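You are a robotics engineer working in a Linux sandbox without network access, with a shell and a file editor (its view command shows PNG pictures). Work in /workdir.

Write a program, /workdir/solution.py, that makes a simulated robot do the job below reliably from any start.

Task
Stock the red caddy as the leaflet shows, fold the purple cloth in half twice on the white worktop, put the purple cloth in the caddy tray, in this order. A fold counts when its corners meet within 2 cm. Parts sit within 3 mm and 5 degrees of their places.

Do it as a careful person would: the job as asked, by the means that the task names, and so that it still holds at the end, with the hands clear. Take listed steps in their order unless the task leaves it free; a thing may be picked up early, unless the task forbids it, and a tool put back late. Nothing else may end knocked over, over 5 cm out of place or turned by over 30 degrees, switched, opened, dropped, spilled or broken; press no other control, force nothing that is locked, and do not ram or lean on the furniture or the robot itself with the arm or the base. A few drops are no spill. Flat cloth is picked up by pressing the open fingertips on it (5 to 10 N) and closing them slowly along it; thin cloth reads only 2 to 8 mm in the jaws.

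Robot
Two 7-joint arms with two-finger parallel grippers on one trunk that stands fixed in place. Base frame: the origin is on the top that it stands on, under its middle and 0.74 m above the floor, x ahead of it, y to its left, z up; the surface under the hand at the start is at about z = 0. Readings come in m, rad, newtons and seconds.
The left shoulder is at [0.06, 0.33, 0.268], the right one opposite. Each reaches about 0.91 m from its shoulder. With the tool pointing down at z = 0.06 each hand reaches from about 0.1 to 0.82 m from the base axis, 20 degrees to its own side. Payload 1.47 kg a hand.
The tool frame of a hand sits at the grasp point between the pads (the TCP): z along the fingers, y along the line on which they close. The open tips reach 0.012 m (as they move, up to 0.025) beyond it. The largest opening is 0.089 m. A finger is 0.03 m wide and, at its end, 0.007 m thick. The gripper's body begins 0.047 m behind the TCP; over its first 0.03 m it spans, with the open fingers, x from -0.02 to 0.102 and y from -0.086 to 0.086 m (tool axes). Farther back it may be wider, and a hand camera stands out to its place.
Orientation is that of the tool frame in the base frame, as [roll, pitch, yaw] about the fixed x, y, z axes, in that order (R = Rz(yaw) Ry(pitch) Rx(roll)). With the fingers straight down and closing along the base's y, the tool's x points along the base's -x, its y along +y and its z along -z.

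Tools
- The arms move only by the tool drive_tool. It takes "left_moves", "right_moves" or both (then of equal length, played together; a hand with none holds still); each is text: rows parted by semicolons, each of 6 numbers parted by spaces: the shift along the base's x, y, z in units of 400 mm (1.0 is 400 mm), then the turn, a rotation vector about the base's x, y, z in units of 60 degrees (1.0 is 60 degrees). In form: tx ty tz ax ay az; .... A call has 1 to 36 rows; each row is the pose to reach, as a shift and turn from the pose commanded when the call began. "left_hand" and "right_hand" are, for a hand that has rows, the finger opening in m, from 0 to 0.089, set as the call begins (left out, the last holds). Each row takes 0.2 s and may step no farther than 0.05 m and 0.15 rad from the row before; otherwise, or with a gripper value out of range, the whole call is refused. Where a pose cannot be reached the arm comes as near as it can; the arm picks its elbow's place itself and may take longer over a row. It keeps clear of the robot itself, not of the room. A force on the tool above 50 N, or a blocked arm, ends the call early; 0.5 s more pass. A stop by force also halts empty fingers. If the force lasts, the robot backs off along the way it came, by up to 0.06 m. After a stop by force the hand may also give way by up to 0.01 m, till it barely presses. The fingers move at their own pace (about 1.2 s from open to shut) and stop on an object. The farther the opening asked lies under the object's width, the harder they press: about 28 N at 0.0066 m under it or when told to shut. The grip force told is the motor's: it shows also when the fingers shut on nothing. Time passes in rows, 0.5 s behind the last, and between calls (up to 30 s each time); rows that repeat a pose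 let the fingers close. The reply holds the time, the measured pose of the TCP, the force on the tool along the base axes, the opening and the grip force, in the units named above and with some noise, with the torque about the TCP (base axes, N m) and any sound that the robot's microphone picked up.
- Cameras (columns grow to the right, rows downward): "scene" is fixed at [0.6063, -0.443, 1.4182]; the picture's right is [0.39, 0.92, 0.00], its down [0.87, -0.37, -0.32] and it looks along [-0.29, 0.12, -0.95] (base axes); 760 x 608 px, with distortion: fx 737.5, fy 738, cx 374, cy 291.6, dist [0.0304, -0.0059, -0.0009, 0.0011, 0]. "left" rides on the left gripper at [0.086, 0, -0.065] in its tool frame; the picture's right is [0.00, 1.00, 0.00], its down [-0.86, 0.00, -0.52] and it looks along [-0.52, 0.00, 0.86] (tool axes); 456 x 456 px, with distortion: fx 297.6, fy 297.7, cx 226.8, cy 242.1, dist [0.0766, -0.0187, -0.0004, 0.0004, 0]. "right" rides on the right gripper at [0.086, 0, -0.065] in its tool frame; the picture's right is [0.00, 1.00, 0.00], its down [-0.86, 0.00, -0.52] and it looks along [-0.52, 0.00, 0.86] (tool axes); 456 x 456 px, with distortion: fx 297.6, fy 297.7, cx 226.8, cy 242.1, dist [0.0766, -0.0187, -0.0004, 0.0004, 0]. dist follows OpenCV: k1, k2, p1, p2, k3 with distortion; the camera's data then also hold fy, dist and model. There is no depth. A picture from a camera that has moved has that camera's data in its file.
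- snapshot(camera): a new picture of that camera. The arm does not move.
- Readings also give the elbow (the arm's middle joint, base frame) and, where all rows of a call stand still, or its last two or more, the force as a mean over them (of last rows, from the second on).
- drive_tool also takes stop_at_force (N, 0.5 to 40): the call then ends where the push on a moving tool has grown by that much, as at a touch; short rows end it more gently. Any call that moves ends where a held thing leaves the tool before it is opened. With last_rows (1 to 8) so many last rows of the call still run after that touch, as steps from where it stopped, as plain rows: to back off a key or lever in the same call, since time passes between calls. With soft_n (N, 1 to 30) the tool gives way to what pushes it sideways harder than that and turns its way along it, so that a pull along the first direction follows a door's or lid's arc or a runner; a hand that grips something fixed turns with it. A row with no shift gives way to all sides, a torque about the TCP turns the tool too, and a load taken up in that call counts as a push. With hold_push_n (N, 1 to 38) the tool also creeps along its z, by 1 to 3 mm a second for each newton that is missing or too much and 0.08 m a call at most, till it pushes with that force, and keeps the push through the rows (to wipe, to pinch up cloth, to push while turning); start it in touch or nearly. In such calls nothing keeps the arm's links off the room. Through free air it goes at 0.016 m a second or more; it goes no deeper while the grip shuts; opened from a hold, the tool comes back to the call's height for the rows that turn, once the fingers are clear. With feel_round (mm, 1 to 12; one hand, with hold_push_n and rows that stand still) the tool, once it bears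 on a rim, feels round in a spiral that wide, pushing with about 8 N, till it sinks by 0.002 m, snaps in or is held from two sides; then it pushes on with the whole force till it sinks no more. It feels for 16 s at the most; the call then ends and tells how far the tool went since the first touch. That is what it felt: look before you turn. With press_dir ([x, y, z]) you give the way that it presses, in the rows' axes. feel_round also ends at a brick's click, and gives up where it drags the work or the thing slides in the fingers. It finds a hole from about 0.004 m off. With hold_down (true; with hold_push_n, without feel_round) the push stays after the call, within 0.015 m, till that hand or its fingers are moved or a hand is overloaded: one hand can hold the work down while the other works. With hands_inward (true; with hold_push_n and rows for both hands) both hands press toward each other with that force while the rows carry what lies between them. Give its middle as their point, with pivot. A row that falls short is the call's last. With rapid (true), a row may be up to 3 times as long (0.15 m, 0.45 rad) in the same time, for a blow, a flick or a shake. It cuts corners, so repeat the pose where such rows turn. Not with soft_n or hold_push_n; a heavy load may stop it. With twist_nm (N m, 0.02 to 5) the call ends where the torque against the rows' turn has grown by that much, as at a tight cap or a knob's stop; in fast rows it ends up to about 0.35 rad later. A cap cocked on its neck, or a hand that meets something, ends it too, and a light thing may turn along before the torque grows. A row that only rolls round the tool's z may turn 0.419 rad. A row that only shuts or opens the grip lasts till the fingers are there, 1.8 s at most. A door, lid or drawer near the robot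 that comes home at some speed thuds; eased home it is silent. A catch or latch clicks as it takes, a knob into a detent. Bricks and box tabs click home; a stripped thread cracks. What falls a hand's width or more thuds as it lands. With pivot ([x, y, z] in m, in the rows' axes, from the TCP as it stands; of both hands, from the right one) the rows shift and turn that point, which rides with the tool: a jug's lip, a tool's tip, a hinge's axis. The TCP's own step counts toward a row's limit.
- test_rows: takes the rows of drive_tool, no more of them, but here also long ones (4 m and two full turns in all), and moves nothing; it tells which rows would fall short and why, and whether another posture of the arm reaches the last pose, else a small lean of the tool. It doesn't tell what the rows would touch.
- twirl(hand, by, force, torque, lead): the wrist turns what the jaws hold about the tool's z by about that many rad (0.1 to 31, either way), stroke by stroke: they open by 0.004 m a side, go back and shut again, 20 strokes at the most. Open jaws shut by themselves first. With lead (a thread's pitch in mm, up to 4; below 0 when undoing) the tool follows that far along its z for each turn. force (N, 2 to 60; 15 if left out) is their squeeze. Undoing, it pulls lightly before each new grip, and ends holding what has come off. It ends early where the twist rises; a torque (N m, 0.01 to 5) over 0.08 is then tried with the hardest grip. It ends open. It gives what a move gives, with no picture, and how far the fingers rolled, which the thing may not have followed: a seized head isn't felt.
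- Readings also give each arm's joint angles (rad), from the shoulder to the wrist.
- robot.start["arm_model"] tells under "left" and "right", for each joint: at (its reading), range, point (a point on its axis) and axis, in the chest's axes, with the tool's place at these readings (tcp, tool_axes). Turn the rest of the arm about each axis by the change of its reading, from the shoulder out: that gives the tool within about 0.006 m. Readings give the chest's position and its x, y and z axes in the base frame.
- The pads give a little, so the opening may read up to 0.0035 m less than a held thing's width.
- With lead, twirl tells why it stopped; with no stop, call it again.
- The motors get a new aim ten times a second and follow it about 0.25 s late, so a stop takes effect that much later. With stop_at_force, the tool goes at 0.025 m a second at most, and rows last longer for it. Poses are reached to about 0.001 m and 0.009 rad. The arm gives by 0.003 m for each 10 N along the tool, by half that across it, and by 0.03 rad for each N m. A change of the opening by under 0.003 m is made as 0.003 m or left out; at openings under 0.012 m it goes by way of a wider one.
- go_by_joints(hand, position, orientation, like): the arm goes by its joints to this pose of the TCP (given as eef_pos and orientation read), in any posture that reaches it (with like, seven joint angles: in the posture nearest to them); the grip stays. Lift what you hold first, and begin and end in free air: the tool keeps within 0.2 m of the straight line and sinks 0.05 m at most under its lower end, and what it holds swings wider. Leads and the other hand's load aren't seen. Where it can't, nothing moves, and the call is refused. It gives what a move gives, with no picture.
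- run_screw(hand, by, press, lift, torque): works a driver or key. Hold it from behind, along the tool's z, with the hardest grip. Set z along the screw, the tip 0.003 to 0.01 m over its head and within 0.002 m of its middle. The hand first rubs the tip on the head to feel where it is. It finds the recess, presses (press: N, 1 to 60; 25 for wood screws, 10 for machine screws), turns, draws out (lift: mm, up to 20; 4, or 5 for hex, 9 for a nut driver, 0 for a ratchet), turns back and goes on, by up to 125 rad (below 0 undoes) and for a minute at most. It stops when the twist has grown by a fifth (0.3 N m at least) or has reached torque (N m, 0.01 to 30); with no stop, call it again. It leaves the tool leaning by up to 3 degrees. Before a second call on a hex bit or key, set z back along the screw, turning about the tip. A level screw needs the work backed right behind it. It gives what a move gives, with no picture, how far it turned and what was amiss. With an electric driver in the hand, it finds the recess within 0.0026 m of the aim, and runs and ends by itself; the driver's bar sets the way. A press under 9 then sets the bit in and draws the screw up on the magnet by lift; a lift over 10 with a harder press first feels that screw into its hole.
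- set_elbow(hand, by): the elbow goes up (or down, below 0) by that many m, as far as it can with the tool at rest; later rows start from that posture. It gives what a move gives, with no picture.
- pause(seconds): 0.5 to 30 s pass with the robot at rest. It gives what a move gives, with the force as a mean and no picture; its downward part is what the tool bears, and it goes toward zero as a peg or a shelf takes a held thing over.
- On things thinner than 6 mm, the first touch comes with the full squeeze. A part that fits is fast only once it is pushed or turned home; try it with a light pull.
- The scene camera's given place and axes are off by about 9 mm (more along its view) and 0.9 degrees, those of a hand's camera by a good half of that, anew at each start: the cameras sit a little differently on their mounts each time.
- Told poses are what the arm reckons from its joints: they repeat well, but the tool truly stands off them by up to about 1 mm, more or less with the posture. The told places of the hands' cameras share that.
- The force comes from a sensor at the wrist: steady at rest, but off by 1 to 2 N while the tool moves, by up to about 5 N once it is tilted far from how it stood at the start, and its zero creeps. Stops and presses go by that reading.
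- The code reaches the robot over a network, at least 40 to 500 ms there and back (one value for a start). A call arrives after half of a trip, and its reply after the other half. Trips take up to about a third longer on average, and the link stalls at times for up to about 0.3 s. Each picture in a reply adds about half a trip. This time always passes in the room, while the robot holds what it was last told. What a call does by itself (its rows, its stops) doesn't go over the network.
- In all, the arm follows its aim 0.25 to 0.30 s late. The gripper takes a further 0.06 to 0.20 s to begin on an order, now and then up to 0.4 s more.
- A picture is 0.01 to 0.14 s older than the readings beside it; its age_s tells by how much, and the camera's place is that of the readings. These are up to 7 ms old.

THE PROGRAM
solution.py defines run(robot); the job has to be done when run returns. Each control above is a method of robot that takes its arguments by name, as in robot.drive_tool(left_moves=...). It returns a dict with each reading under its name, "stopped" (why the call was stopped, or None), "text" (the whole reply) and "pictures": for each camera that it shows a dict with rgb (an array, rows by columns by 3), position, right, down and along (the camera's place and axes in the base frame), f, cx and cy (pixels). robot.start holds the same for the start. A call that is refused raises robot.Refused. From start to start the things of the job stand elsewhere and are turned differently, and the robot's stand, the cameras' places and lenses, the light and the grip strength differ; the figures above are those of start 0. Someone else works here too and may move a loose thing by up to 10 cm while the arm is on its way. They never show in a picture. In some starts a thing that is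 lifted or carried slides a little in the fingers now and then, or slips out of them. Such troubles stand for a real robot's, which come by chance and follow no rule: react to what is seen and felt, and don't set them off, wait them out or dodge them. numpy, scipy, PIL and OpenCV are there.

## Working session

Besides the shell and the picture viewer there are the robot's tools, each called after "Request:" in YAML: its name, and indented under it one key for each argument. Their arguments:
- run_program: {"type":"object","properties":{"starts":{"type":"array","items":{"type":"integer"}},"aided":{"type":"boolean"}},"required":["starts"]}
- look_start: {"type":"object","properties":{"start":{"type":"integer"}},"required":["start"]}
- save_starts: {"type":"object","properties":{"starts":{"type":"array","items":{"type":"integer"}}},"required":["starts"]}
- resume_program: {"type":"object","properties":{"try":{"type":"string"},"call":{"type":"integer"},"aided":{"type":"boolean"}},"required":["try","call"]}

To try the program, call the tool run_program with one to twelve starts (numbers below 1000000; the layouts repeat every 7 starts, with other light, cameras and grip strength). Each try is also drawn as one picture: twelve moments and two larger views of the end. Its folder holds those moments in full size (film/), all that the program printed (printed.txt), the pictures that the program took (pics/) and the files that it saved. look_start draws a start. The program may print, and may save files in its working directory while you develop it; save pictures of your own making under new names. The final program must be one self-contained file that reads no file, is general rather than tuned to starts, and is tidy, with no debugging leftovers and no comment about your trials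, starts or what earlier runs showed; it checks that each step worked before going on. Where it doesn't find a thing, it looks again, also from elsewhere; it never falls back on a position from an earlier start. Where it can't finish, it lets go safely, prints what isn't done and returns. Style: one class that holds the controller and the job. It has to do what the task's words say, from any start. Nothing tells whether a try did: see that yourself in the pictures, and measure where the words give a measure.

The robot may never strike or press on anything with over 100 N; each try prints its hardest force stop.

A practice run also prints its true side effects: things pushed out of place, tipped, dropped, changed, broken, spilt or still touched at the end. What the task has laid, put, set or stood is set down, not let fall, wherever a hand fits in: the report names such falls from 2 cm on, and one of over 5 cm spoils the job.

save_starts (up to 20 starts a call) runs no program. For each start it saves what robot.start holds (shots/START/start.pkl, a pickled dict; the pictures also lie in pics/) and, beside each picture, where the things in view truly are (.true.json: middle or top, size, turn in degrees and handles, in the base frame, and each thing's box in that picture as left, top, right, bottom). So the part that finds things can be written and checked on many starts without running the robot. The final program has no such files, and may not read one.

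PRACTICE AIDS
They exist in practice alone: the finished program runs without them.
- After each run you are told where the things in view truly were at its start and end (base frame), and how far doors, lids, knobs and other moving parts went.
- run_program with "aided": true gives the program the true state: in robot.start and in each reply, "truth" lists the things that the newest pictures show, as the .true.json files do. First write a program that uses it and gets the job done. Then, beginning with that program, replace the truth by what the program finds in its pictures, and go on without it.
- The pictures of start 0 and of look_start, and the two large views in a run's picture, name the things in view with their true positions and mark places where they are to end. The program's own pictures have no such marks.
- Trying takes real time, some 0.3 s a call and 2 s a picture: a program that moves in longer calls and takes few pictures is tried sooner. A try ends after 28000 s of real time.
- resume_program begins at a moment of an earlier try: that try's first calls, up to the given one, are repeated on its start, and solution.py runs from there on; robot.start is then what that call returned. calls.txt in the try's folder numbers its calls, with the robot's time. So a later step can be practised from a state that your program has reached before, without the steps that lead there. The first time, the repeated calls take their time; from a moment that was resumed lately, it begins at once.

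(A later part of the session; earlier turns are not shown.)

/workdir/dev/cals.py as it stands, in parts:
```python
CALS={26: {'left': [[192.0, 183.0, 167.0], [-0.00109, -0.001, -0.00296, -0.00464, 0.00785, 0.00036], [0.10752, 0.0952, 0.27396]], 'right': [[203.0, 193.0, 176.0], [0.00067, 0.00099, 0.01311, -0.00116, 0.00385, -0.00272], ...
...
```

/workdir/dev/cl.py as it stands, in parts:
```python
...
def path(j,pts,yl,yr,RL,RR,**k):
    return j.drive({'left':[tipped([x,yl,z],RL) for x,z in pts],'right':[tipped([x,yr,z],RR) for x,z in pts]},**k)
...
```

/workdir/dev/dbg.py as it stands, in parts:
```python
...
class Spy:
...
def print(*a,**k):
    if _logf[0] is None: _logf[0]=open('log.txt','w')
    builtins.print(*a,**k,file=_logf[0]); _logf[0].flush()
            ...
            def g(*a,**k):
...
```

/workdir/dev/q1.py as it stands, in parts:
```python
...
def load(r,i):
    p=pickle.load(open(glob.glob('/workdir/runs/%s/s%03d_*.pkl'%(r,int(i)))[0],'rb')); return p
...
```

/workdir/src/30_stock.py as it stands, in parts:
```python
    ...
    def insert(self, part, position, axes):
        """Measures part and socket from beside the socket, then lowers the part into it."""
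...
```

```bash
cd /workdir; cat dev/cl.py dev/f1.py dev/f4.py dev/p4.py dev/p19.py dev/c19.py dev/dbg.py; cat dev/pics.py dev/cg.sh dev/last.sh dev/f2s.sh
```

```text
def resumed(robot,n):
    spy=Spy(robot); j=Job(spy)
    for h in HANDS: j.white[h],j.mount[h],j.caddy=(np.array(x) for x in CALS[n][h])
    j.stocked=list(PARTS); spy.extra=lambda:dict(mount=dict(j.mount),white=dict(j.white),caddy=j.caddy)
    return spy,j
def scene(spy,tag=''):
    spy.tag=tag; r=spy.snapshot(camera='scene'); return corners(spy,tag)
def corners(spy,tag=''):
    t=spy.truth['purple cloth']; c=np.array(t['own_corners'])
    print(f"[{spy.last['time_s']:.0f} s{spy.n-1}]",tag,np.round(c*1000).astype(int).tolist(),'open',t.get('lies_open'),'top',t.get('top_z')); return c
def hands(j):
    for h in HANDS: print('   ',h,j.pose(h)[0],'w',j.opening(h),'F',j.state[h+'_ft_force'],'q',np.round(j.state[h+'_joint angles'],2))
def pinch(j,hand,point,axes,opening=0.04,push=7):
    j.move(hand,tipped(point+UP*0.015,axes,opening),jaws=opening,rest=2)
    j.move(hand,tipped(point-UP*0.012,axes,opening),step=0.004,stop_at_force=4)
    j.move(hand,j.aim[hand],rest=2,hold_push_n=push)
    j.move(hand,j.aim[hand],jaws=0.0,rest=8,hold_push_n=push)
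    print('pinch',hand,j.opening(hand),j.pose(hand)[0])
def path(j,pts,yl,yr,RL,RR,**k):
    return j.drive({'left':[tipped([x,yl,z],RL) for x,z in pts],'right':[tipped([x,yr,z],RR) for x,z in pts]},**k)
def overview(j,spy,tag):
    j.park('left'); j.swing('right',np.array([0.30,-0.24,0.27]),tool(0,-8)); spy.tag=tag; v=j.look('right'); corners(spy,tag); return v
def lay_forward(j,spy,yl,yr,RL,RR,x0=0.16,x1=0.40,hang=0.28):
    path(j,[(x0,hang+0.05),(x0,hang-0.01)],yl,yr,RL,RR,rest=3); corners(spy,'touch')
    path(j,[((x0+x1)/2,0.11),(x1,0.012)],yl,yr,RL,RR,step=0.02,rest=2)
def release(j,hs=HANDS,w=0.04,up=0.1):
    j.drive({h:[j.aim[h]] for h in hs},jaws={h:w for h in hs})
    j.drive({h:[(j.aim[h][0]+UP*up,j.aim[h][1])] for h in hs},step=0.025)
def taut(j,limit=3.0,step=0.008,most=30):
    for k in range(most):
        d=unit(j.aim['left'][0]-j.aim['right'][0])
        f=(np.array(j.state['right_ft_force'])-j.state['left_ft_force'])@d/2
        if f>limit: break
        j.drive({'left':[(j.aim['left'][0]+d*step/2,j.aim['left'][1])],'right':[(j.aim['right'][0]-d*step/2,j.aim['right'][1])]},rest=2)
    print('taut',np.linalg.norm(j.pose('left')[0]-j.pose('right')[0]),f)
def tip_near(j,hand,at,side,h=0.16):
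    """look from straight above at the tip nearest to `at`"""
    R=tool(side); p=at_height(at+0.015*heading(side),h)-R@CAMERA_AT
    if np.linalg.norm(p-j.aim[hand][0])<0.15 and np.linalg.norm(turn_between(R,j.aim[hand][1]))<1.2: j.move(hand,(p,R),jaws=0.06,rest=1)
    else: j.swing(hand,p,R)
    v=j.look(hand); pl=cloth_plan([v]); ts=tips_of(pl)
    return min(ts,key=lambda t:np.linalg.norm(t.at-at))
def pinch2(j,hand,point,axes,opening=0.04,push=7,slow=False):
    j.move(hand,tipped(point+UP*0.012,axes,opening),jaws=opening,rest=1)
    j.move(hand,tipped(point-UP*0.012,axes,opening),step=0.005,stop_at_force=4)
    j.move(hand,j.aim[hand],rest=2,hold_push_n=push)
    if slow:
        for w in np.arange(opening-0.008,0.011,-0.008): j.move(hand,j.aim[hand],jaws=w,rest=1,hold_push_n=push)
    j.move(hand,j.aim[hand],jaws=0.0,rest=5,hold_push_n=push)
    return j.opening(hand)
def pinch_both(j,spots,opening=0.04,push=7):
    """spots: {hand:(point,axes)}"""
    j.drive({h:[tipped(p+UP*0.012,R,opening)] for h,(p,R) in spots.items()},jaws={h:opening for h in spots},rest=1)
    for h,(p,R) in spots.items():
        j.move(h,tipped(p-UP*0.012,R,opening),step=0.005,stop_at_force=4)
        j.move(h,j.aim[h],rest=2,hold_push_n=push)
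        j.move(h,j.aim[h],jaws=0.0,rest=5,hold_push_n=push)
        print('pinch',h,j.opening(h),j.pose(h)[0]-p)
def gaps(c):
    d=cdist(c,c)*1000; return ' '.join('%d%d:%.0f'%(a,b,d[a,b]) for a in range(4) for b in range(a+1,4))
def pairpath(j,pts,off,RL,RR,**k):
    off=np.array(off)
    return j.drive({'left':[tipped(np.array(p)+off,RL) for p in pts],'right':[tipped(np.array(p)-off,RR) for p in pts]},**k)
def ctrace(j,spy):
    spy.extra=lambda:dict(mount=dict(j.mount),white=dict(j.white),caddy=j.caddy)
    trace(j,spy,['stretch','lay_out','lay_alone','take_flank','fold_first','fold_second','stow','put_down'])
    vc=j.view_cloth
    def vc2(*a):
        spy.tag='view'; pl=vc(*a)
        if pl is None: print('no plan'); return pl
        q,s=quadrangle(pl); q=q[np.argsort([(-90.0 - bearing(c - q.mean(0))) % 360 for c in q])]
        t='sides %s stray %.0f'%(np.round(np.linalg.norm(q-np.roll(q,-1,0),axis=1)*1000).astype(int),s*1000)
        if 'purple cloth' in spy.truth: c=np.array(spy.truth['purple cloth']['own_corners']); print(f"[{spy.last['time_s']:.0f} s{spy.n-1}] view",str(np.round(c*1000).astype(int).tolist()).replace(' ',''),t,'gaps',np.sort(np.round(cdist(c,c)[np.triu_indices(4,1)]*1000).astype(int))[[0,1,5]])
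        else: print(f"[{spy.last['time_s']:.0f} s{spy.n-1}] view",t)
        return pl
    j.view_cloth=vc2
    ru=j.pinch
    def ru2(g,*a):
        r=ru(g,*a); print('     pinch',*['%s %s yaw %.0f w %.1f'%(h,np.round(j.fingertips(h)*1000).astype(int),yaw_of(j.pose(h)[1]),j.opening(h)*1000) for h in g]); return r
    j.pinch=ru2
    f2=j.fold_second
    def f22(c):
        tw=j.tow
        def tw2(*a): tw(*a); t=spy.tag; ys(spy,'     tow w %.1f'%(j.opening('right')*1000),'right')
        j.tow=tw2
        try: f2(c)
        finally: j.tow=tw
    j.fold_second=f22
    bt=j.best_tip
    def bt2(pl,h,*a):
        t=bt(pl,h,*a)
        if t is None: print('     no tip',h); return t
        c=np.array(spy.truth['purple cloth']['own_corners']) if 'purple cloth' in spy.truth else np.zeros((4,3)); d=np.linalg.norm((c-t.at)[:,:2],axis=1)
        print('     tip',h,t.at[:2],'@%.0f'%bearing(t.out),(t.shares*100).astype(int),'corner %d at %.0f mm'%(d.argmin(),d.min()*1000)); return t
    j.best_tip=bt2
def lview(j,spy,tag):
    j.swing('left',np.array([0.3,-0.2,0.27]),tool(0,-8)); j.set_jaws('left',0.089); spy.tag=tag; v=j.look('left'); print('   ',gaps(corners(spy,tag))); return v
def shots(j,spy,tag,hs=HANDS):
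    for h in hs: spy.tag=tag; spy.snapshot(camera=h)
    c=corners(spy,tag); print('    w',[j.opening(h) for h in HANDS],gaps(c))
def ys(spy,tag,cam='left'):
    spy.snapshot(camera=cam); c=np.array(spy.truth['purple cloth']['own_corners']); print(tag,'y',np.round(c[:,1]*1000).astype(int),'x',np.round(c[:,0]*1000).astype(int),'z',np.round(c[:,2]*1000).astype(int),'max %.0f'%(cdist(c,c).max()*1000))
def edge_x(j,y):
    j.hover('left',*j.fingers_at('left',(0.36,y,0.08),0,0.06),0.06)
    pl=cloth_plan([j.look('left')]); o=pl.outline; return o[np.abs(o[:,1]-y)<0.01][:,0].max()
def trial(j,spy,y,opening,push,stepw,inset=0.013):
    x=edge_x(j,y); h='left'; z=np.zeros(3)
    j.press(h,np.array([x-inset,y,0.0]),0,opening,push,2)
    if stepw:
        for w in np.arange(opening-stepw,0.0115,-stepw): j.shift(h,z,jaws=w,hold_push_n=push)
    j.shift(h,z,jaws=0.0,rest=5,hold_push_n=push); w=j.opening(h)
    spy.tag='%g %g %g w%.1f'%(opening,push,stepw,w*1000); spy.snapshot(camera=h)
    print(spy.n-1,'y %.3f x %.3f'%(y,x),spy.tag,'z %.4f'%j.pose(h)[0][2])
    if x>0.385: j.shift(h,heading(180)*(x-0.378),step=0.005,hold_push_n=3)
    for w in np.arange(0.016,opening+0.006,0.012): j.shift(h,z,jaws=w,rest=1,hold_push_n=5)
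    j.shift(h,UP*0.03); print('   ',j.pose(h)[0],j.aim[h][0],j.opening(h))
def run(robot):
    spy=Spy(robot); j=Job(spy); spy.limit=1900
    ctrace(j,spy)
    st=j.stock
    def st2(): st(); print('STOCKED',spy.last['time_s'],'real %.0f'%(time.time()-spy.t0),{h:[np.round(j.white[h],1).tolist(),np.round(j.mount[h],5).tolist(),np.round(j.caddy,5).tolist()] for h in HANDS})
    j.stock=st2
    try: j.run()
    except TimeoutError as e: print('GAVE UP',e)
    print('real %.0f'%(time.time()-spy.t0))
import os,re
def run(robot):
    global SLOWLY
    n=int(re.search(r'start(\d+)',os.getcwd()).group(1)); kind=KINDS.get(n)
    spy=Spy(robot); j=Job(spy); spy.limit=LIMIT; print('KIND',kind,MODE,DRIFT,LAY[0][0])
    ctrace(j,spy)
    st=j.stock
    def st2(): st(); print('STOCKED',spy.last['time_s'],'real %.0f'%(time.time()-spy.t0),{h:[np.round(j.white[h],1).tolist(),np.round(j.mount[h],5).tolist(),np.round(j.caddy,5).tolist()] for h in HANDS})
    j.stock=st2
    if kind:
        where,count,hand=kind; seen=[0]; tw=j.tow
        def tow(poses,step,rest):
            if spy.tag==where or where=='any':
                seen[0]+=1
                if seen[0]==count:
                    if where=='stow': tw({h:w[:5] for h,w in poses.items()},step,0)
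                    else: tw(poses,step,rest)
                    j.set_jaws(hand,0.03); j.set_jaws(hand,0.0); raise Trouble('INJECTED')
            tw(poses,step,rest)
        j.tow=tow
        if where=='narrow':
            good=SLOWLY; SLOWLY=(0.037,0.033,0.029,0.024,0.018,0.012); sp=j.spread
            def sp2(p,a):
                global SLOWLY
                if not a: SLOWLY=good
                sp(p,a)
            j.spread=sp2
    try: j.run()
    except TimeoutError as e: print('GAVE UP',e)
    print('real %.0f'%(time.time()-spy.t0))
import os,re
LIMIT=2300
KINDS={86:('lay_out',2,'left'),87:('stretch',3,'right'),88:('fold_first',2,'left'),89:('fold_first',1,'right'),90:('lay_out',1,'right'),91:('stretch',2,'left')}
KINDS.update({n:('stow',1,'right') for n in range(92,98)})
_m=re.search(r'start(\d+)',os.getcwd()); _n=int(_m.group(1)) if _m else 0
MODE='XY'[_n%2]
DRIFT=[-0.012,-0.024,-0.036][_n%3]
if _n%4<2 or _n<92: LAY=((0.165,0.33,0),(0.175,0.30,0),(0.265,0.225,0.25),(0.34,0.135,0.55),(0.42,0.05,0.8),(0.495,0.008,1))
LIMIT=600; STOP=1
import os,re
def run(robot):
    n=int(re.search(r'start(\d+)',os.getcwd()).group(1))
    spy,j=resumed(robot,n); spy.limit=LIMIT; ctrace(j,spy)
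    sp=j.spread; j.spread=lambda p,a: sp(p,False)
    def stop(c): raise TimeoutError('sheet')
    if STOP: j.flatten=stop
    try:
        j.put_down(); j.fold_and_stow(); print('DONE')
    except TimeoutError as e: print('GAVE UP',e)

import pickle, time
np.set_printoptions(precision=4, suppress=True, linewidth=170)
class Spy:
    """wraps the robot: saves every picture with the state, logs stops"""
    def __init__(s,robot,verbose=False):
        s._r=robot; s.Refused=robot.Refused; s.start=dict(robot.start); s.start.setdefault('arm_model',MODEL); s.last=s.start; s.n=0; s.tag=''; s.truth={}; s.verbose=verbose; s.t0=time.time(); s.limit=1e9
        s.note(s.start)
    def note(s,r):
        for t in r.get('truth') or []: s.truth[t['name']]=t
    def __getattr__(s,name):
        f=getattr(s._r,name)
        def call(**kw):
            if time.time()-s.t0>s.limit: raise TimeoutError('dev limit')
            try: r=f(**kw)
            except s.Refused as x:
                print('  REFUSED',name,str(x)[:150]); raise
            if name=='snapshot':
                s.note(r); c=kw['camera']; d=dict(r['pictures'][c]); d['truth']=r.get('truth'); d['tag']=s.tag; d['hand']=c
                d['state']={k:v for k,v in s.last.items() if k not in('pictures','text','truth','arm_model')}
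                d['extra']=s.extra() if 'extra' in s.__dict__ else None
                pickle.dump(d,open(f's{s.n:03d}_{c}.pkl','wb')); s.n+=1
            elif name!='test_rows':
                s.last=r
                far='out of reach' in r['text']
                if far or (r['stopped'] and 'stop_at_force' not in kw) or s.verbose:
                    for h in HANDS:
                        if h+'_moves' in kw or kw.get('hand')==h: print(f"  [{r['time_s']:.1f}] {s.tag} {name} {h} {np.array(r[h+'_eef_pos'])} w {r[h+'_width']} F {r[h+'_ft_force']} q {np.round(r[h+'_joint angles'],2)} {'SHORT' if far else ''} {r['stopped'] or ''}")
                if far and s.verbose is not None: print('     ',[l[:300] for l in r['text'].split('\n') if 'reach' in l])
                for l in r['text'].split('\n'):
                    if any(k in l.lower() for k in('sound','thud','heard','microphone')): print(f"  [{r['time_s']:.1f}] SOUND",l[:200])
            return r
        return call
import builtins
_logf=[None]
def print(*a,**k):
    if _logf[0] is None: _logf[0]=open('log.txt','w')
    builtins.print(*a,**k,file=_logf[0]); _logf[0].flush()
def brief(v):
    if isinstance(v,SimpleNamespace): return getattr(v,'name','view')
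    if isinstance(v,np.ndarray): return str(np.round(v,4)).replace('\n','') if v.shape!=(3,3) else 'yaw%.0f/z%s'%(bearing(np.cross(v[:,1],-UP)),np.round(v[:,2],2)) if v.size<10 else 'arr'
    if isinstance(v,(tuple,list)): return '('+', '.join(brief(x) for x in v)+')' if len(v)<6 else '[%d]'%len(v)
    if isinstance(v,float): return '%.4f'%v
    return str(v)[:60]
def trace(j,spy,names):
    spy.extra=lambda:dict(mount=dict(j.mount),white=dict(j.white),caddy=j.caddy)
    for n in names:
        def mk(n,f):
            def g(*a,**k):
                old=spy.tag; spy.tag=n
                try: r=f(*a,**k)
                except Trouble as e:
                    print(f"[{spy.last['time_s']:.0f}] {n} TROUBLE {str(e)[:90]}"); raise
                finally: spy.tag=old
                print(f"[{spy.last['time_s']:.0f} s{spy.n-1}] {n}",' '.join(brief(x) for x in a if isinstance(x,(SimpleNamespace,str)))[:30],'->',brief(r) if not(isinstance(r,np.ndarray) and r.size>12) else 'arr')
                if n=='survey': print('   ',{k:brief(v) for k,v in j.loose.items()})
                return r
            return g
        setattr(j,n,mk(n,getattr(j,n)))
import sys,glob,pickle,numpy as np,cv2
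# usage: pics.py cols scale run:idx run:idx ...
cols=int(sys.argv[1]); sc=float(sys.argv[2]); ims=[]
for a in sys.argv[3:]:
    if a.endswith(('.png','.jpg')): im=cv2.imread(a); lab=a[-18:]
    else:
        r,i=a.split(':'); f=glob.glob('/workdir/runs/%s/s%03d_*.pkl'%(r,int(i)))[0]; p=pickle.load(open(f,'rb')); im=np.ascontiguousarray(np.array(p['rgb'])[...,::-1]); lab='%s %s %s'%(r[-7:],i,p['tag'])
    im=cv2.resize(im,None,fx=sc*456/im.shape[0],fy=sc*456/im.shape[0],interpolation=cv2.INTER_AREA); cv2.putText(im,lab,(3,12),0,0.4,(0,255,255),1); ims.append(im)
h=max(i.shape[0] for i in ims); w=max(i.shape[1] for i in ims); o=np.zeros((h*((len(ims)-1)//cols+1),w*cols,3),np.uint8)
for k,i in enumerate(ims): o[k//cols*h:k//cols*h+i.shape[0],k%cols*w:k%cols*w+i.shape[1]]=i
cv2.imwrite('/workdir/v/a.png',o)
#!/bin/bash
for d in "$@"; do echo "== $d"; grep -v -e "-> None" $d/log.txt | sed -e 's/STOCKED \(.*\) {.left.*/STOCKED \1/' -e 's/F \[.*q \[[^]]*\]//' | grep -v -e "${X:-zzzz}" | cut -c1-${W:-150} | head -${N:-40}; done
#!/bin/bash
cd /workdir; date; d=$(ls -d runs/* | tail -1); echo $d; cat $d/log.txt | cut -c1-${W:-170} | head -${N:-40}
#!/bin/bash
for d in "$@"; do echo "== $(basename $d) $(grep KIND $d/log.txt) $(grep -c 'Trying again' $d/log.txt) retries $(grep -o 'STOCKED [0-9]*' $d/log.txt) $(tail -2 $d/log.txt | tr '\n' ' ' | cut -c1-60)"; sed -n '/fold_first  *->/,$p' $d/log.txt | grep -e " view " -e "pinch " -e "tow w" -e TROUBLE -e SHORT -e REFUSED | head -${N:-8} | grep -v "${X:-zzz}" | cut -c1-150; done
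```

```bash
cd /workdir; ls runs | grep 074 | head -3; python3 dev/pics.py 3 1.0 074_start86:67 074_start90:46 074_start94:65; for n in 86 90 94; do echo == $n; grep -v "> None" runs/074_start$n/log.txt | sed -n '/STOCKED/,$p' | cut -c1-150 | sed -n 2,60p | grep -e view -e stretch -e lay_out -e Try | head -24; done
```

```text
074_start86
074_start87
074_start88
== 86
[365 s55] view [[198,-319,1],[143,-220,1],[334,-243,1],[223,-389,2]] sides [114 205 225 181] stray 25 gaps [ 74 113 192]
[391 s57] view [[194,-316,1],[143,-233,1],[335,-123,49],[335,-391,2]] sides [227 311 293 122] stray 34 gaps [ 97 160 272]
[424 s58] stretch  -> 0.2865
[435] lay_out TROUBLE INJECTED
Trying again: INJECTED
[469 s60] view [[320,-468,13],[314,-290,1],[296,-533,3],[309,-702,7]] sides [346 210 349 126] stray 43 gaps [ 70 170 412]
[503 s62] view [[341,-261,1],[366,-115,57],[333,-387,1],[274,-500,1]] sides [395 159 168 266] stray 34 gaps [126 127 400]
[543 s62] stretch  -> 0.3434
[562 s63] view [[350,-346,1],[170,-117,18],[408,-287,6],[218,-452,5]] sides [223 229 304 367] stray 30 gaps [ 83 169 339]
[589 s64] stretch  -> 0.2650
[618 s66] lay_out  -> True
[626 s67] view [[215,-92,1],[410,-91,-105],[428,-396,-124],[252,-393,1]] sides [312 198 304 193] stray 14 gaps [216 222 392]
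[672 s70] view [[337,-667,7],[242,-439,1],[374,-309,5],[274,-455,15]] sides [192 202 200 513] stray 27 gaps [ 38 177 360]
[712 s73] view [[350,-299,1],[283,-513,3],[270,-695,18],[243,-494,11]] sides [225 175 171 489] stray 23 gaps [ 45 183 404]
[741 s75] view [[354,-118,49],[321,-356,1],[382,-520,18],[290,-342,11]] sides [185 101 335 233] stray 21 gaps [ 35 176 404]
[774 s75] stretch  -> 0.3242
[792 s76] view [[169,-127,4],[348,-329,1],[245,-474,8],[318,-328,9]] sides [415 173 113 274] stray 39 gaps [ 31 163 355]
[816 s77] stretch  -> 0.2430
Trying again: the cloth does not hang by one side
== 90
[236 s29] view [[198,-319,1],[143,-220,1],[334,-242,1],[223,-389,2]] sides [115 206 226 182] stray 24 gaps [ 74 113 192]
[266 s31] view [[196,-317,1],[149,-240,1],[334,-122,49],[332,-396,2]] sides [ 93 233 321 251] stray 30 gaps [ 90 157 278]
[299 s32] stretch  -> 0.2950
[305] lay_out TROUBLE INJECTED
Trying again: INJECTED
[336 s33] view [[348,-65,1],[265,-190,1],[304,-330,11],[223,-217,5]] sides [101 274 188 200] stray 22 gaps [ 50 139 269]
[379 s36] view [[346,-680,6],[289,-544,1],[403,-337,3],[217,-481,8]] sides [202 208 112 410] stray 20 gaps [ 96 148 348]
[417 s39] view [[368,-290,4],[252,-411,2],[304,-699,19],[235,-443,1]] sides [213 256  73 454] stray 35 gaps [ 36 168 414]
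[442 s41] view [[357,-116,60],[230,-274,1],[348,-488,5],[219,-315,1]] sides [312  95 388 224] stray 22 gaps [ 42 211 376]
[487 s41] stretch  -> 0.3490
[505 s42] view [[168,-126,16],[323,-368,1],[216,-535,7],[379,-330,11]] sides [187 250 317 299] stray 18 gaps [ 68 198 412]
[530 s43] stretch  -> 0.2650
[559 s45] lay_out  -> True
[567 s46] view [[437,-63,-112],[233,-79,6],[257,-384,12],[422,-357,-142]] sides [303 186 306 173] stray 7 gaps [227 236 388]
[606 s49] view [[352,-435,15],[312,-691,23],[310,-434,3],[276,-297,1]] sides [122 207 280 391] stray 23 gaps [ 44 141 396]
Trying again: the left hand can't get over the cloth
[629 s51] view [[352,-435,15],[312,-691,23],[310,-434,3],[276,-297,1]] sides [121 206 283 392] stray 20 gaps [ 44 141 396]
[664 s53] view [[386,-244,16],[254,-469,23],[344,-224,4],[364,-116,58]] sides [324 187 182 144] stray 21 gaps [ 48 122 371]
[707 s53] stretch  -> 0.3610
[725 s54] view [[341,-362,1],[99,-495,8],[339,-326,7],[170,-117,15]] sides [409 264  91 208] stray 19 gaps [ 37 269 385]
[744 s55] stretch  -> 0.2370
Trying again: the cloth does not hang by one side
[788 s60] view [[273,-680,1],[352,-468,1],[293,-701,1],[368,-460,8]] sides [ 83  93 292 224] stray 23 gaps [ 19  29 252]
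[845 s66] view [[336,-667,12],[322,-691,12],[332,-634,16],[363,-694,8]] sides [141  89  89 162] stray 16 gaps [28 33 68]
== 94
[283 s29] view [[198,-319,1],[143,-220,1],[334,-242,1],[223,-389,2]] sides [115 206 225 180] stray 24 gaps [ 74 113 192]
[316 s31] view [[194,-316,1],[143,-233,1],[335,-123,49],[335,-392,2]] sides [224 299 291 125] stray 29 gaps [ 97 160 273]
[352 s32] stretch  -> 0.2824
[369 s34] lay_out  -> True
[378 s35] view [[186,-429,1],[185,-119,1],[419,-112,-76],[418,-419,-82]] sides [312 238 305 230] stray 6 gaps [246 247 401]
[478 s36] view [[391,-394,2],[396,-81,6],[397,-77,8],[393,-391,2]] sides [310 158 317 158] stray 4 gaps [  4   5 317]
[546 s40] view [[394,-320,5],[384,-318,1],[390,-306,1],[395,-314,6]] sides [161 154 164 161] stray 4 gaps [ 6 11 15]
Trying again: INJECTED
[598 s43] view [[342,-98,3],[333,-98,1],[339,-85,1],[343,-94,4]] sides [129 191 124 149] stray 16 gaps [ 4  9 14]
[664 s49] view [[275,-479,1],[323,-373,1],[420,-647,-9],[319,-573,1]] sides [288 143 322 210] stray 37 gaps [104 116 291]
[710 s52] view [[313,-464,7],[317,-685,1],[347,-486,2],[269,-281,1]] sides [238 165 466 369] stray 31 gaps [ 41 188 407]
[745 s54] view [[327,-284,4],[267,-489,1],[350,-325,1],[355,-117,69]] sides [355 159 239 124] stray 16 gaps [ 47 181 388]
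[792 s54] stretch  -> 0.3481
[812 s55] view [[341,-357,3],[232,-458,21],[394,-281,3],[168,-126,25]] sides [376 281 210 125] stray 16 gaps [ 93 150 338]
[836 s56] stretch  -> 0.2466
Trying again: the cloth does not hang by one side
[875 s58] view [[291,-274,11],[303,-479,1],[312,-705,1],[317,-407,3]] sides [399 240 352 100] stray 52 gaps [ 73 136 432]
[908 s60] view [[352,-118,65],[314,-285,1],[302,-498,1],[337,-197,11]] sides [259 151 318 124] stray 10 gaps [ 92  97 389]
[964 s60] stretch  -> 0.3731
[983 s61] view [[170,-132,21],[333,-364,1],[209,-553,1],[397,-312,4]] sides [266 225 305 383] stray 29 gaps [ 83 226 423]
[1015 s62] stretch  -> 0.2650
[1046 s64] lay_out  -> True
[1055 s65] view [[442,-94,-94],[262,-98,1],[219,-402,1],[414,-370,-108]] sides [313 189 294 210] stray 12 gaps [204 226 392]
[1103 s68] view [[341,-516,12],[313,-688,1],[328,-477,1],[275,-369,1]] sides [373 210 206 101] stray 28 gaps [ 43 120 321]
```

View /workdir/v/a.png

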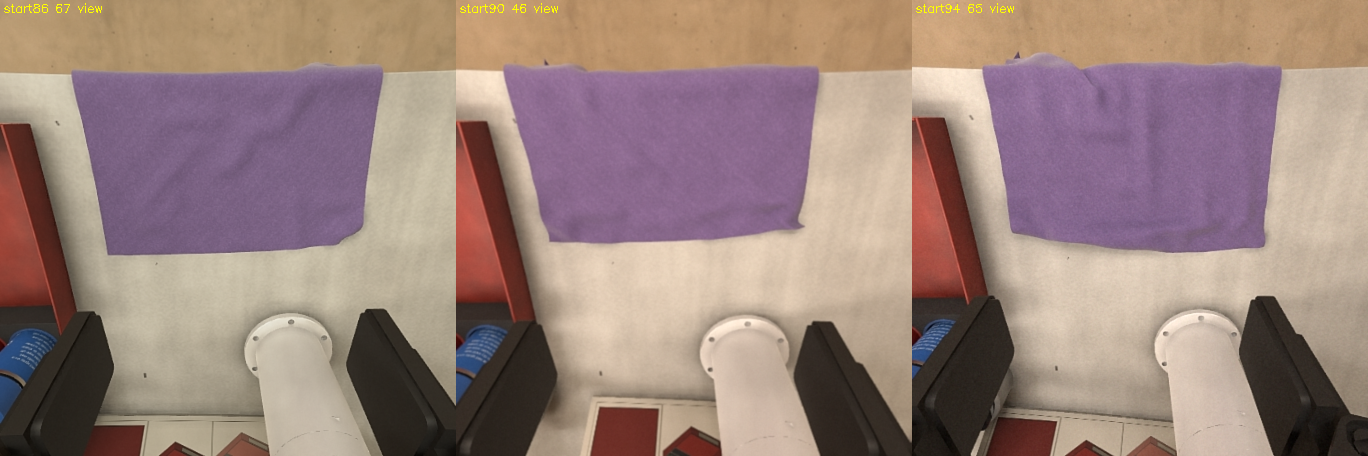

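```bash
cd /workdir; python3 dev/pics.py 4 0.9 074_start91:112 074_start93:120 074_start95:67 074_start94:35; grep -h "s112\] view" runs/074_start91/log.txt; grep -h "s120\] view" runs/074_start93/log.txt; grep -h "s67\] view" runs/074_start95/log.txt; nproc; python3 - <<'E'
import pickle,glob
p=pickle.load(open(glob.glob('/workdir/runs/074_start94/s040_*.pkl')[0],'rb'))
for t in p['truth']:
    if 'cloth' in t['name']: print(t)
E
```

```text
[1107 s112] view [[414,-377,-91],[410,-71,-62],[205,-80,20],[210,-357,24]] sides [268 200 305 185] stray 19 gaps [221 235 380]
[1430 s120] view [[218,-356,26],[257,-98,9],[392,-32,7],[417,-326,-78]] sides [232 223 321 205] stray 21 gaps [150 227 368]
[959 s67] view [[254,-368,17],[201,-95,18],[413,-110,-89],[412,-402,-38]] sides [295 193 311 212] stray 16 gaps [171 238 377]
2
{'name': 'purple cloth', 'centre': [0.311, -0.245, 0.004], 'corners': [[0.394, -0.32, 0.005], [0.379, -0.159, 0.012], [0.226, -0.176, 0.015], [0.239, -0.332, 0.015]], 'top_z': 0.017, 'own_corners': [[0.394, -0.32, 0.005], [0.384, -0.318, 0.001], [0.39, -0.306, 0.001], [0.395, -0.314, 0.006]], 'lies_open': 0.26}
```

View /workdir/v/a.png

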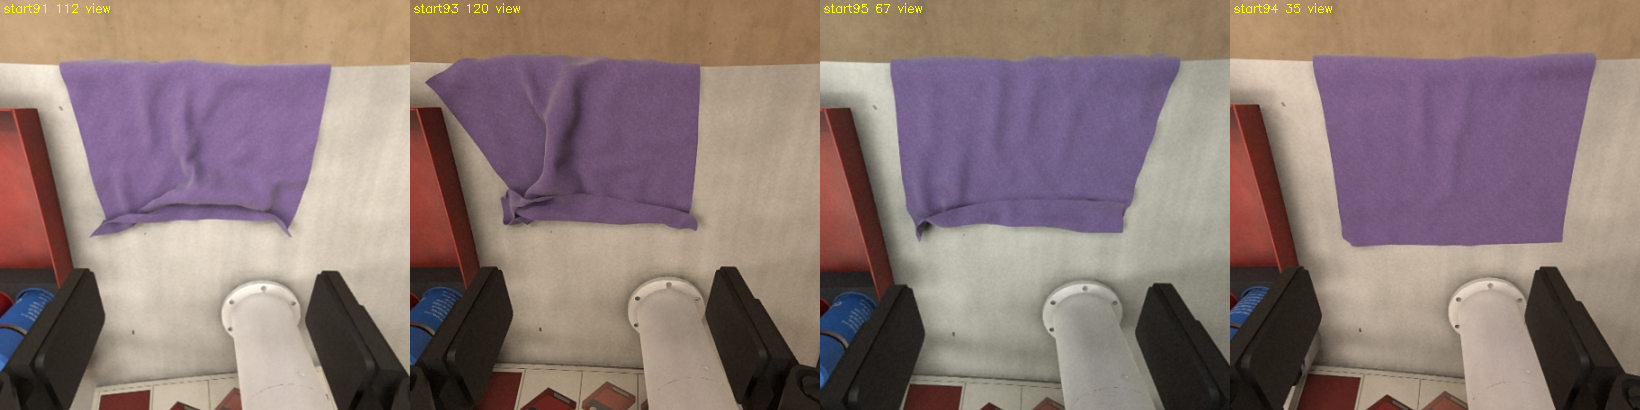

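```bash
cd /workdir; grep -h "\] view" runs/07*/log.txt runs/08*/log.txt | python3 -c "
import sys,re,ast,numpy as np
rows=set()
for l in sys.stdin:
    m=re.search(r'view (\[\[.*\]\]) sides \[(.*?)\] stray (\d+) gaps \[(.*?)\]',l)
    if not m: continue
    c=np.array(ast.literal_eval(m.group(1))); g=[int(x) for x in m.group(4).split()]; s=[int(x) for x in m.group(2).split()]
    if max(s)<185 and min(s)>125: rows.add((g[2],tuple(s),int(m.group(3)),'tray' if c[:,1].mean()>-0.05*1000 else 'top'))
for r in sorted(rows): print(r)
" | awk '{printf "%s  ", $0; if (NR%3==0) print ""}'; echo; python3 - <<'E'
import sys; sys.path.insert(0,'/workdir')
exec(open('/workdir/dev/cals.py').read())
import numpy as np
c=np.array([v['left'][2] for v in CALS.values()]); print(len(c),c.min(0),c.max(0))
E
grep -n "def obstacles" -A16 src/30_stock.py
```

```text
(10, (161, 159, 161, 160), 2, 'tray')  (11, (161, 158, 163, 158), 3, 'tray')  (11, (161, 159, 161, 159), 4, 'tray')  
(12, (161, 159, 163, 158), 5, 'tray')  (13, (160, 156, 163, 159), 4, 'top')  (13, (160, 156, 164, 159), 4, 'top')  
(14, (161, 158, 163, 161), 3, 'top')  (15, (131, 184, 129, 149), 15, 'top')  (15, (161, 154, 164, 161), 4, 'top')  
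(15, (161, 156, 165, 161), 4, 'top')  (16, (155, 161, 164, 155), 4, 'top')  (16, (159, 155, 166, 165), 7, 'top')  
(17, (154, 167, 166, 161), 6, 'top')  (17, (157, 157, 165, 166), 11, 'tray')  (17, (161, 157, 164, 158), 3, 'top')  
(19, (127, 183, 129, 152), 16, 'top')  (20, (158, 165, 161, 162), 4, 'top')  (21, (158, 155, 162, 164), 5, 'tray')  
(21, (159, 155, 164, 163), 5, 'top')  (22, (161, 156, 167, 169), 9, 'top')  (23, (160, 156, 168, 170), 10, 'top')  
(26, (157, 159, 174, 162), 9, 'top')  (29, (157, 154, 175, 158), 5, 'tray')  (30, (160, 150, 165, 170), 9, 'top')  
(31, (161, 160, 184, 161), 14, 'tray')  (33, (160, 157, 160, 160), 4, 'top')  (41, (160, 153, 146, 164), 7, 'top')  
(43, (174, 141, 156, 130), 10, 'top')  (44, (159, 156, 182, 173), 14, 'top')  (62, (159, 155, 173, 184), 14, 'top')  
(71, (167, 155, 159, 182), 16, 'top')  (73, (154, 159, 173, 169), 18, 'top')  (81, (166, 147, 147, 162), 9, 'tray')  
(82, (159, 162, 158, 183), 20, 'top')  (91, (153, 135, 154, 171), 13, 'top')  (110, (164, 152, 135, 161), 10, 'top')  
(117, (156, 154, 169, 151), 11, 'top')  (140, (159, 160, 150, 164), 8, 'top')  (141, (151, 158, 182, 166), 16, 'top')  
(143, (149, 163, 178, 164), 14, 'top')  (254, (143, 167, 183, 171), 24, 'top')  
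48 [ 0.105    0.09193 -1.     ] [0.10916 0.09792 0.37439]
66:    def obstacles(self, but=None):
67-        """Posts for the parts, wherever they are, and for the caddy's walls and its row."""
68-        posts = [BRACKET]
69-        for part in PARTS:
70-            if part in self.stocked:
71-                posts += posts_of(part, self.seat(part))
72-            elif part is not but and part.name in self.loose:
73-                posts += posts_of(part, *self.loose[part.name])
74-        along, out = np.arange(TRAY[2], TRAY[3] + 0.004, 0.007), np.arange(-TRAY[0], TRAY[1], 0.007)
75-        walls = [(x, y) for x in (-TRAY[0], 0.0, TRAY[0] - 0.002, TRAY[1] + 0.002) for y in along]
76-        walls += [(x, y) for x in out for y in (TRAY[2] - 0.002, TRAY[3] + 0.002)]
77-        return posts + [(*on_caddy(self.caddy, x, y, 0.0)[:2], 0.003, RIM_Z) for x, y in walls]
78-
79-    # ------------------------------------------------------------ finding the parts
80-
81-    def survey(self, wide):
82-        """Looks over the worktop from several sides and notes where the loose parts are."""
```

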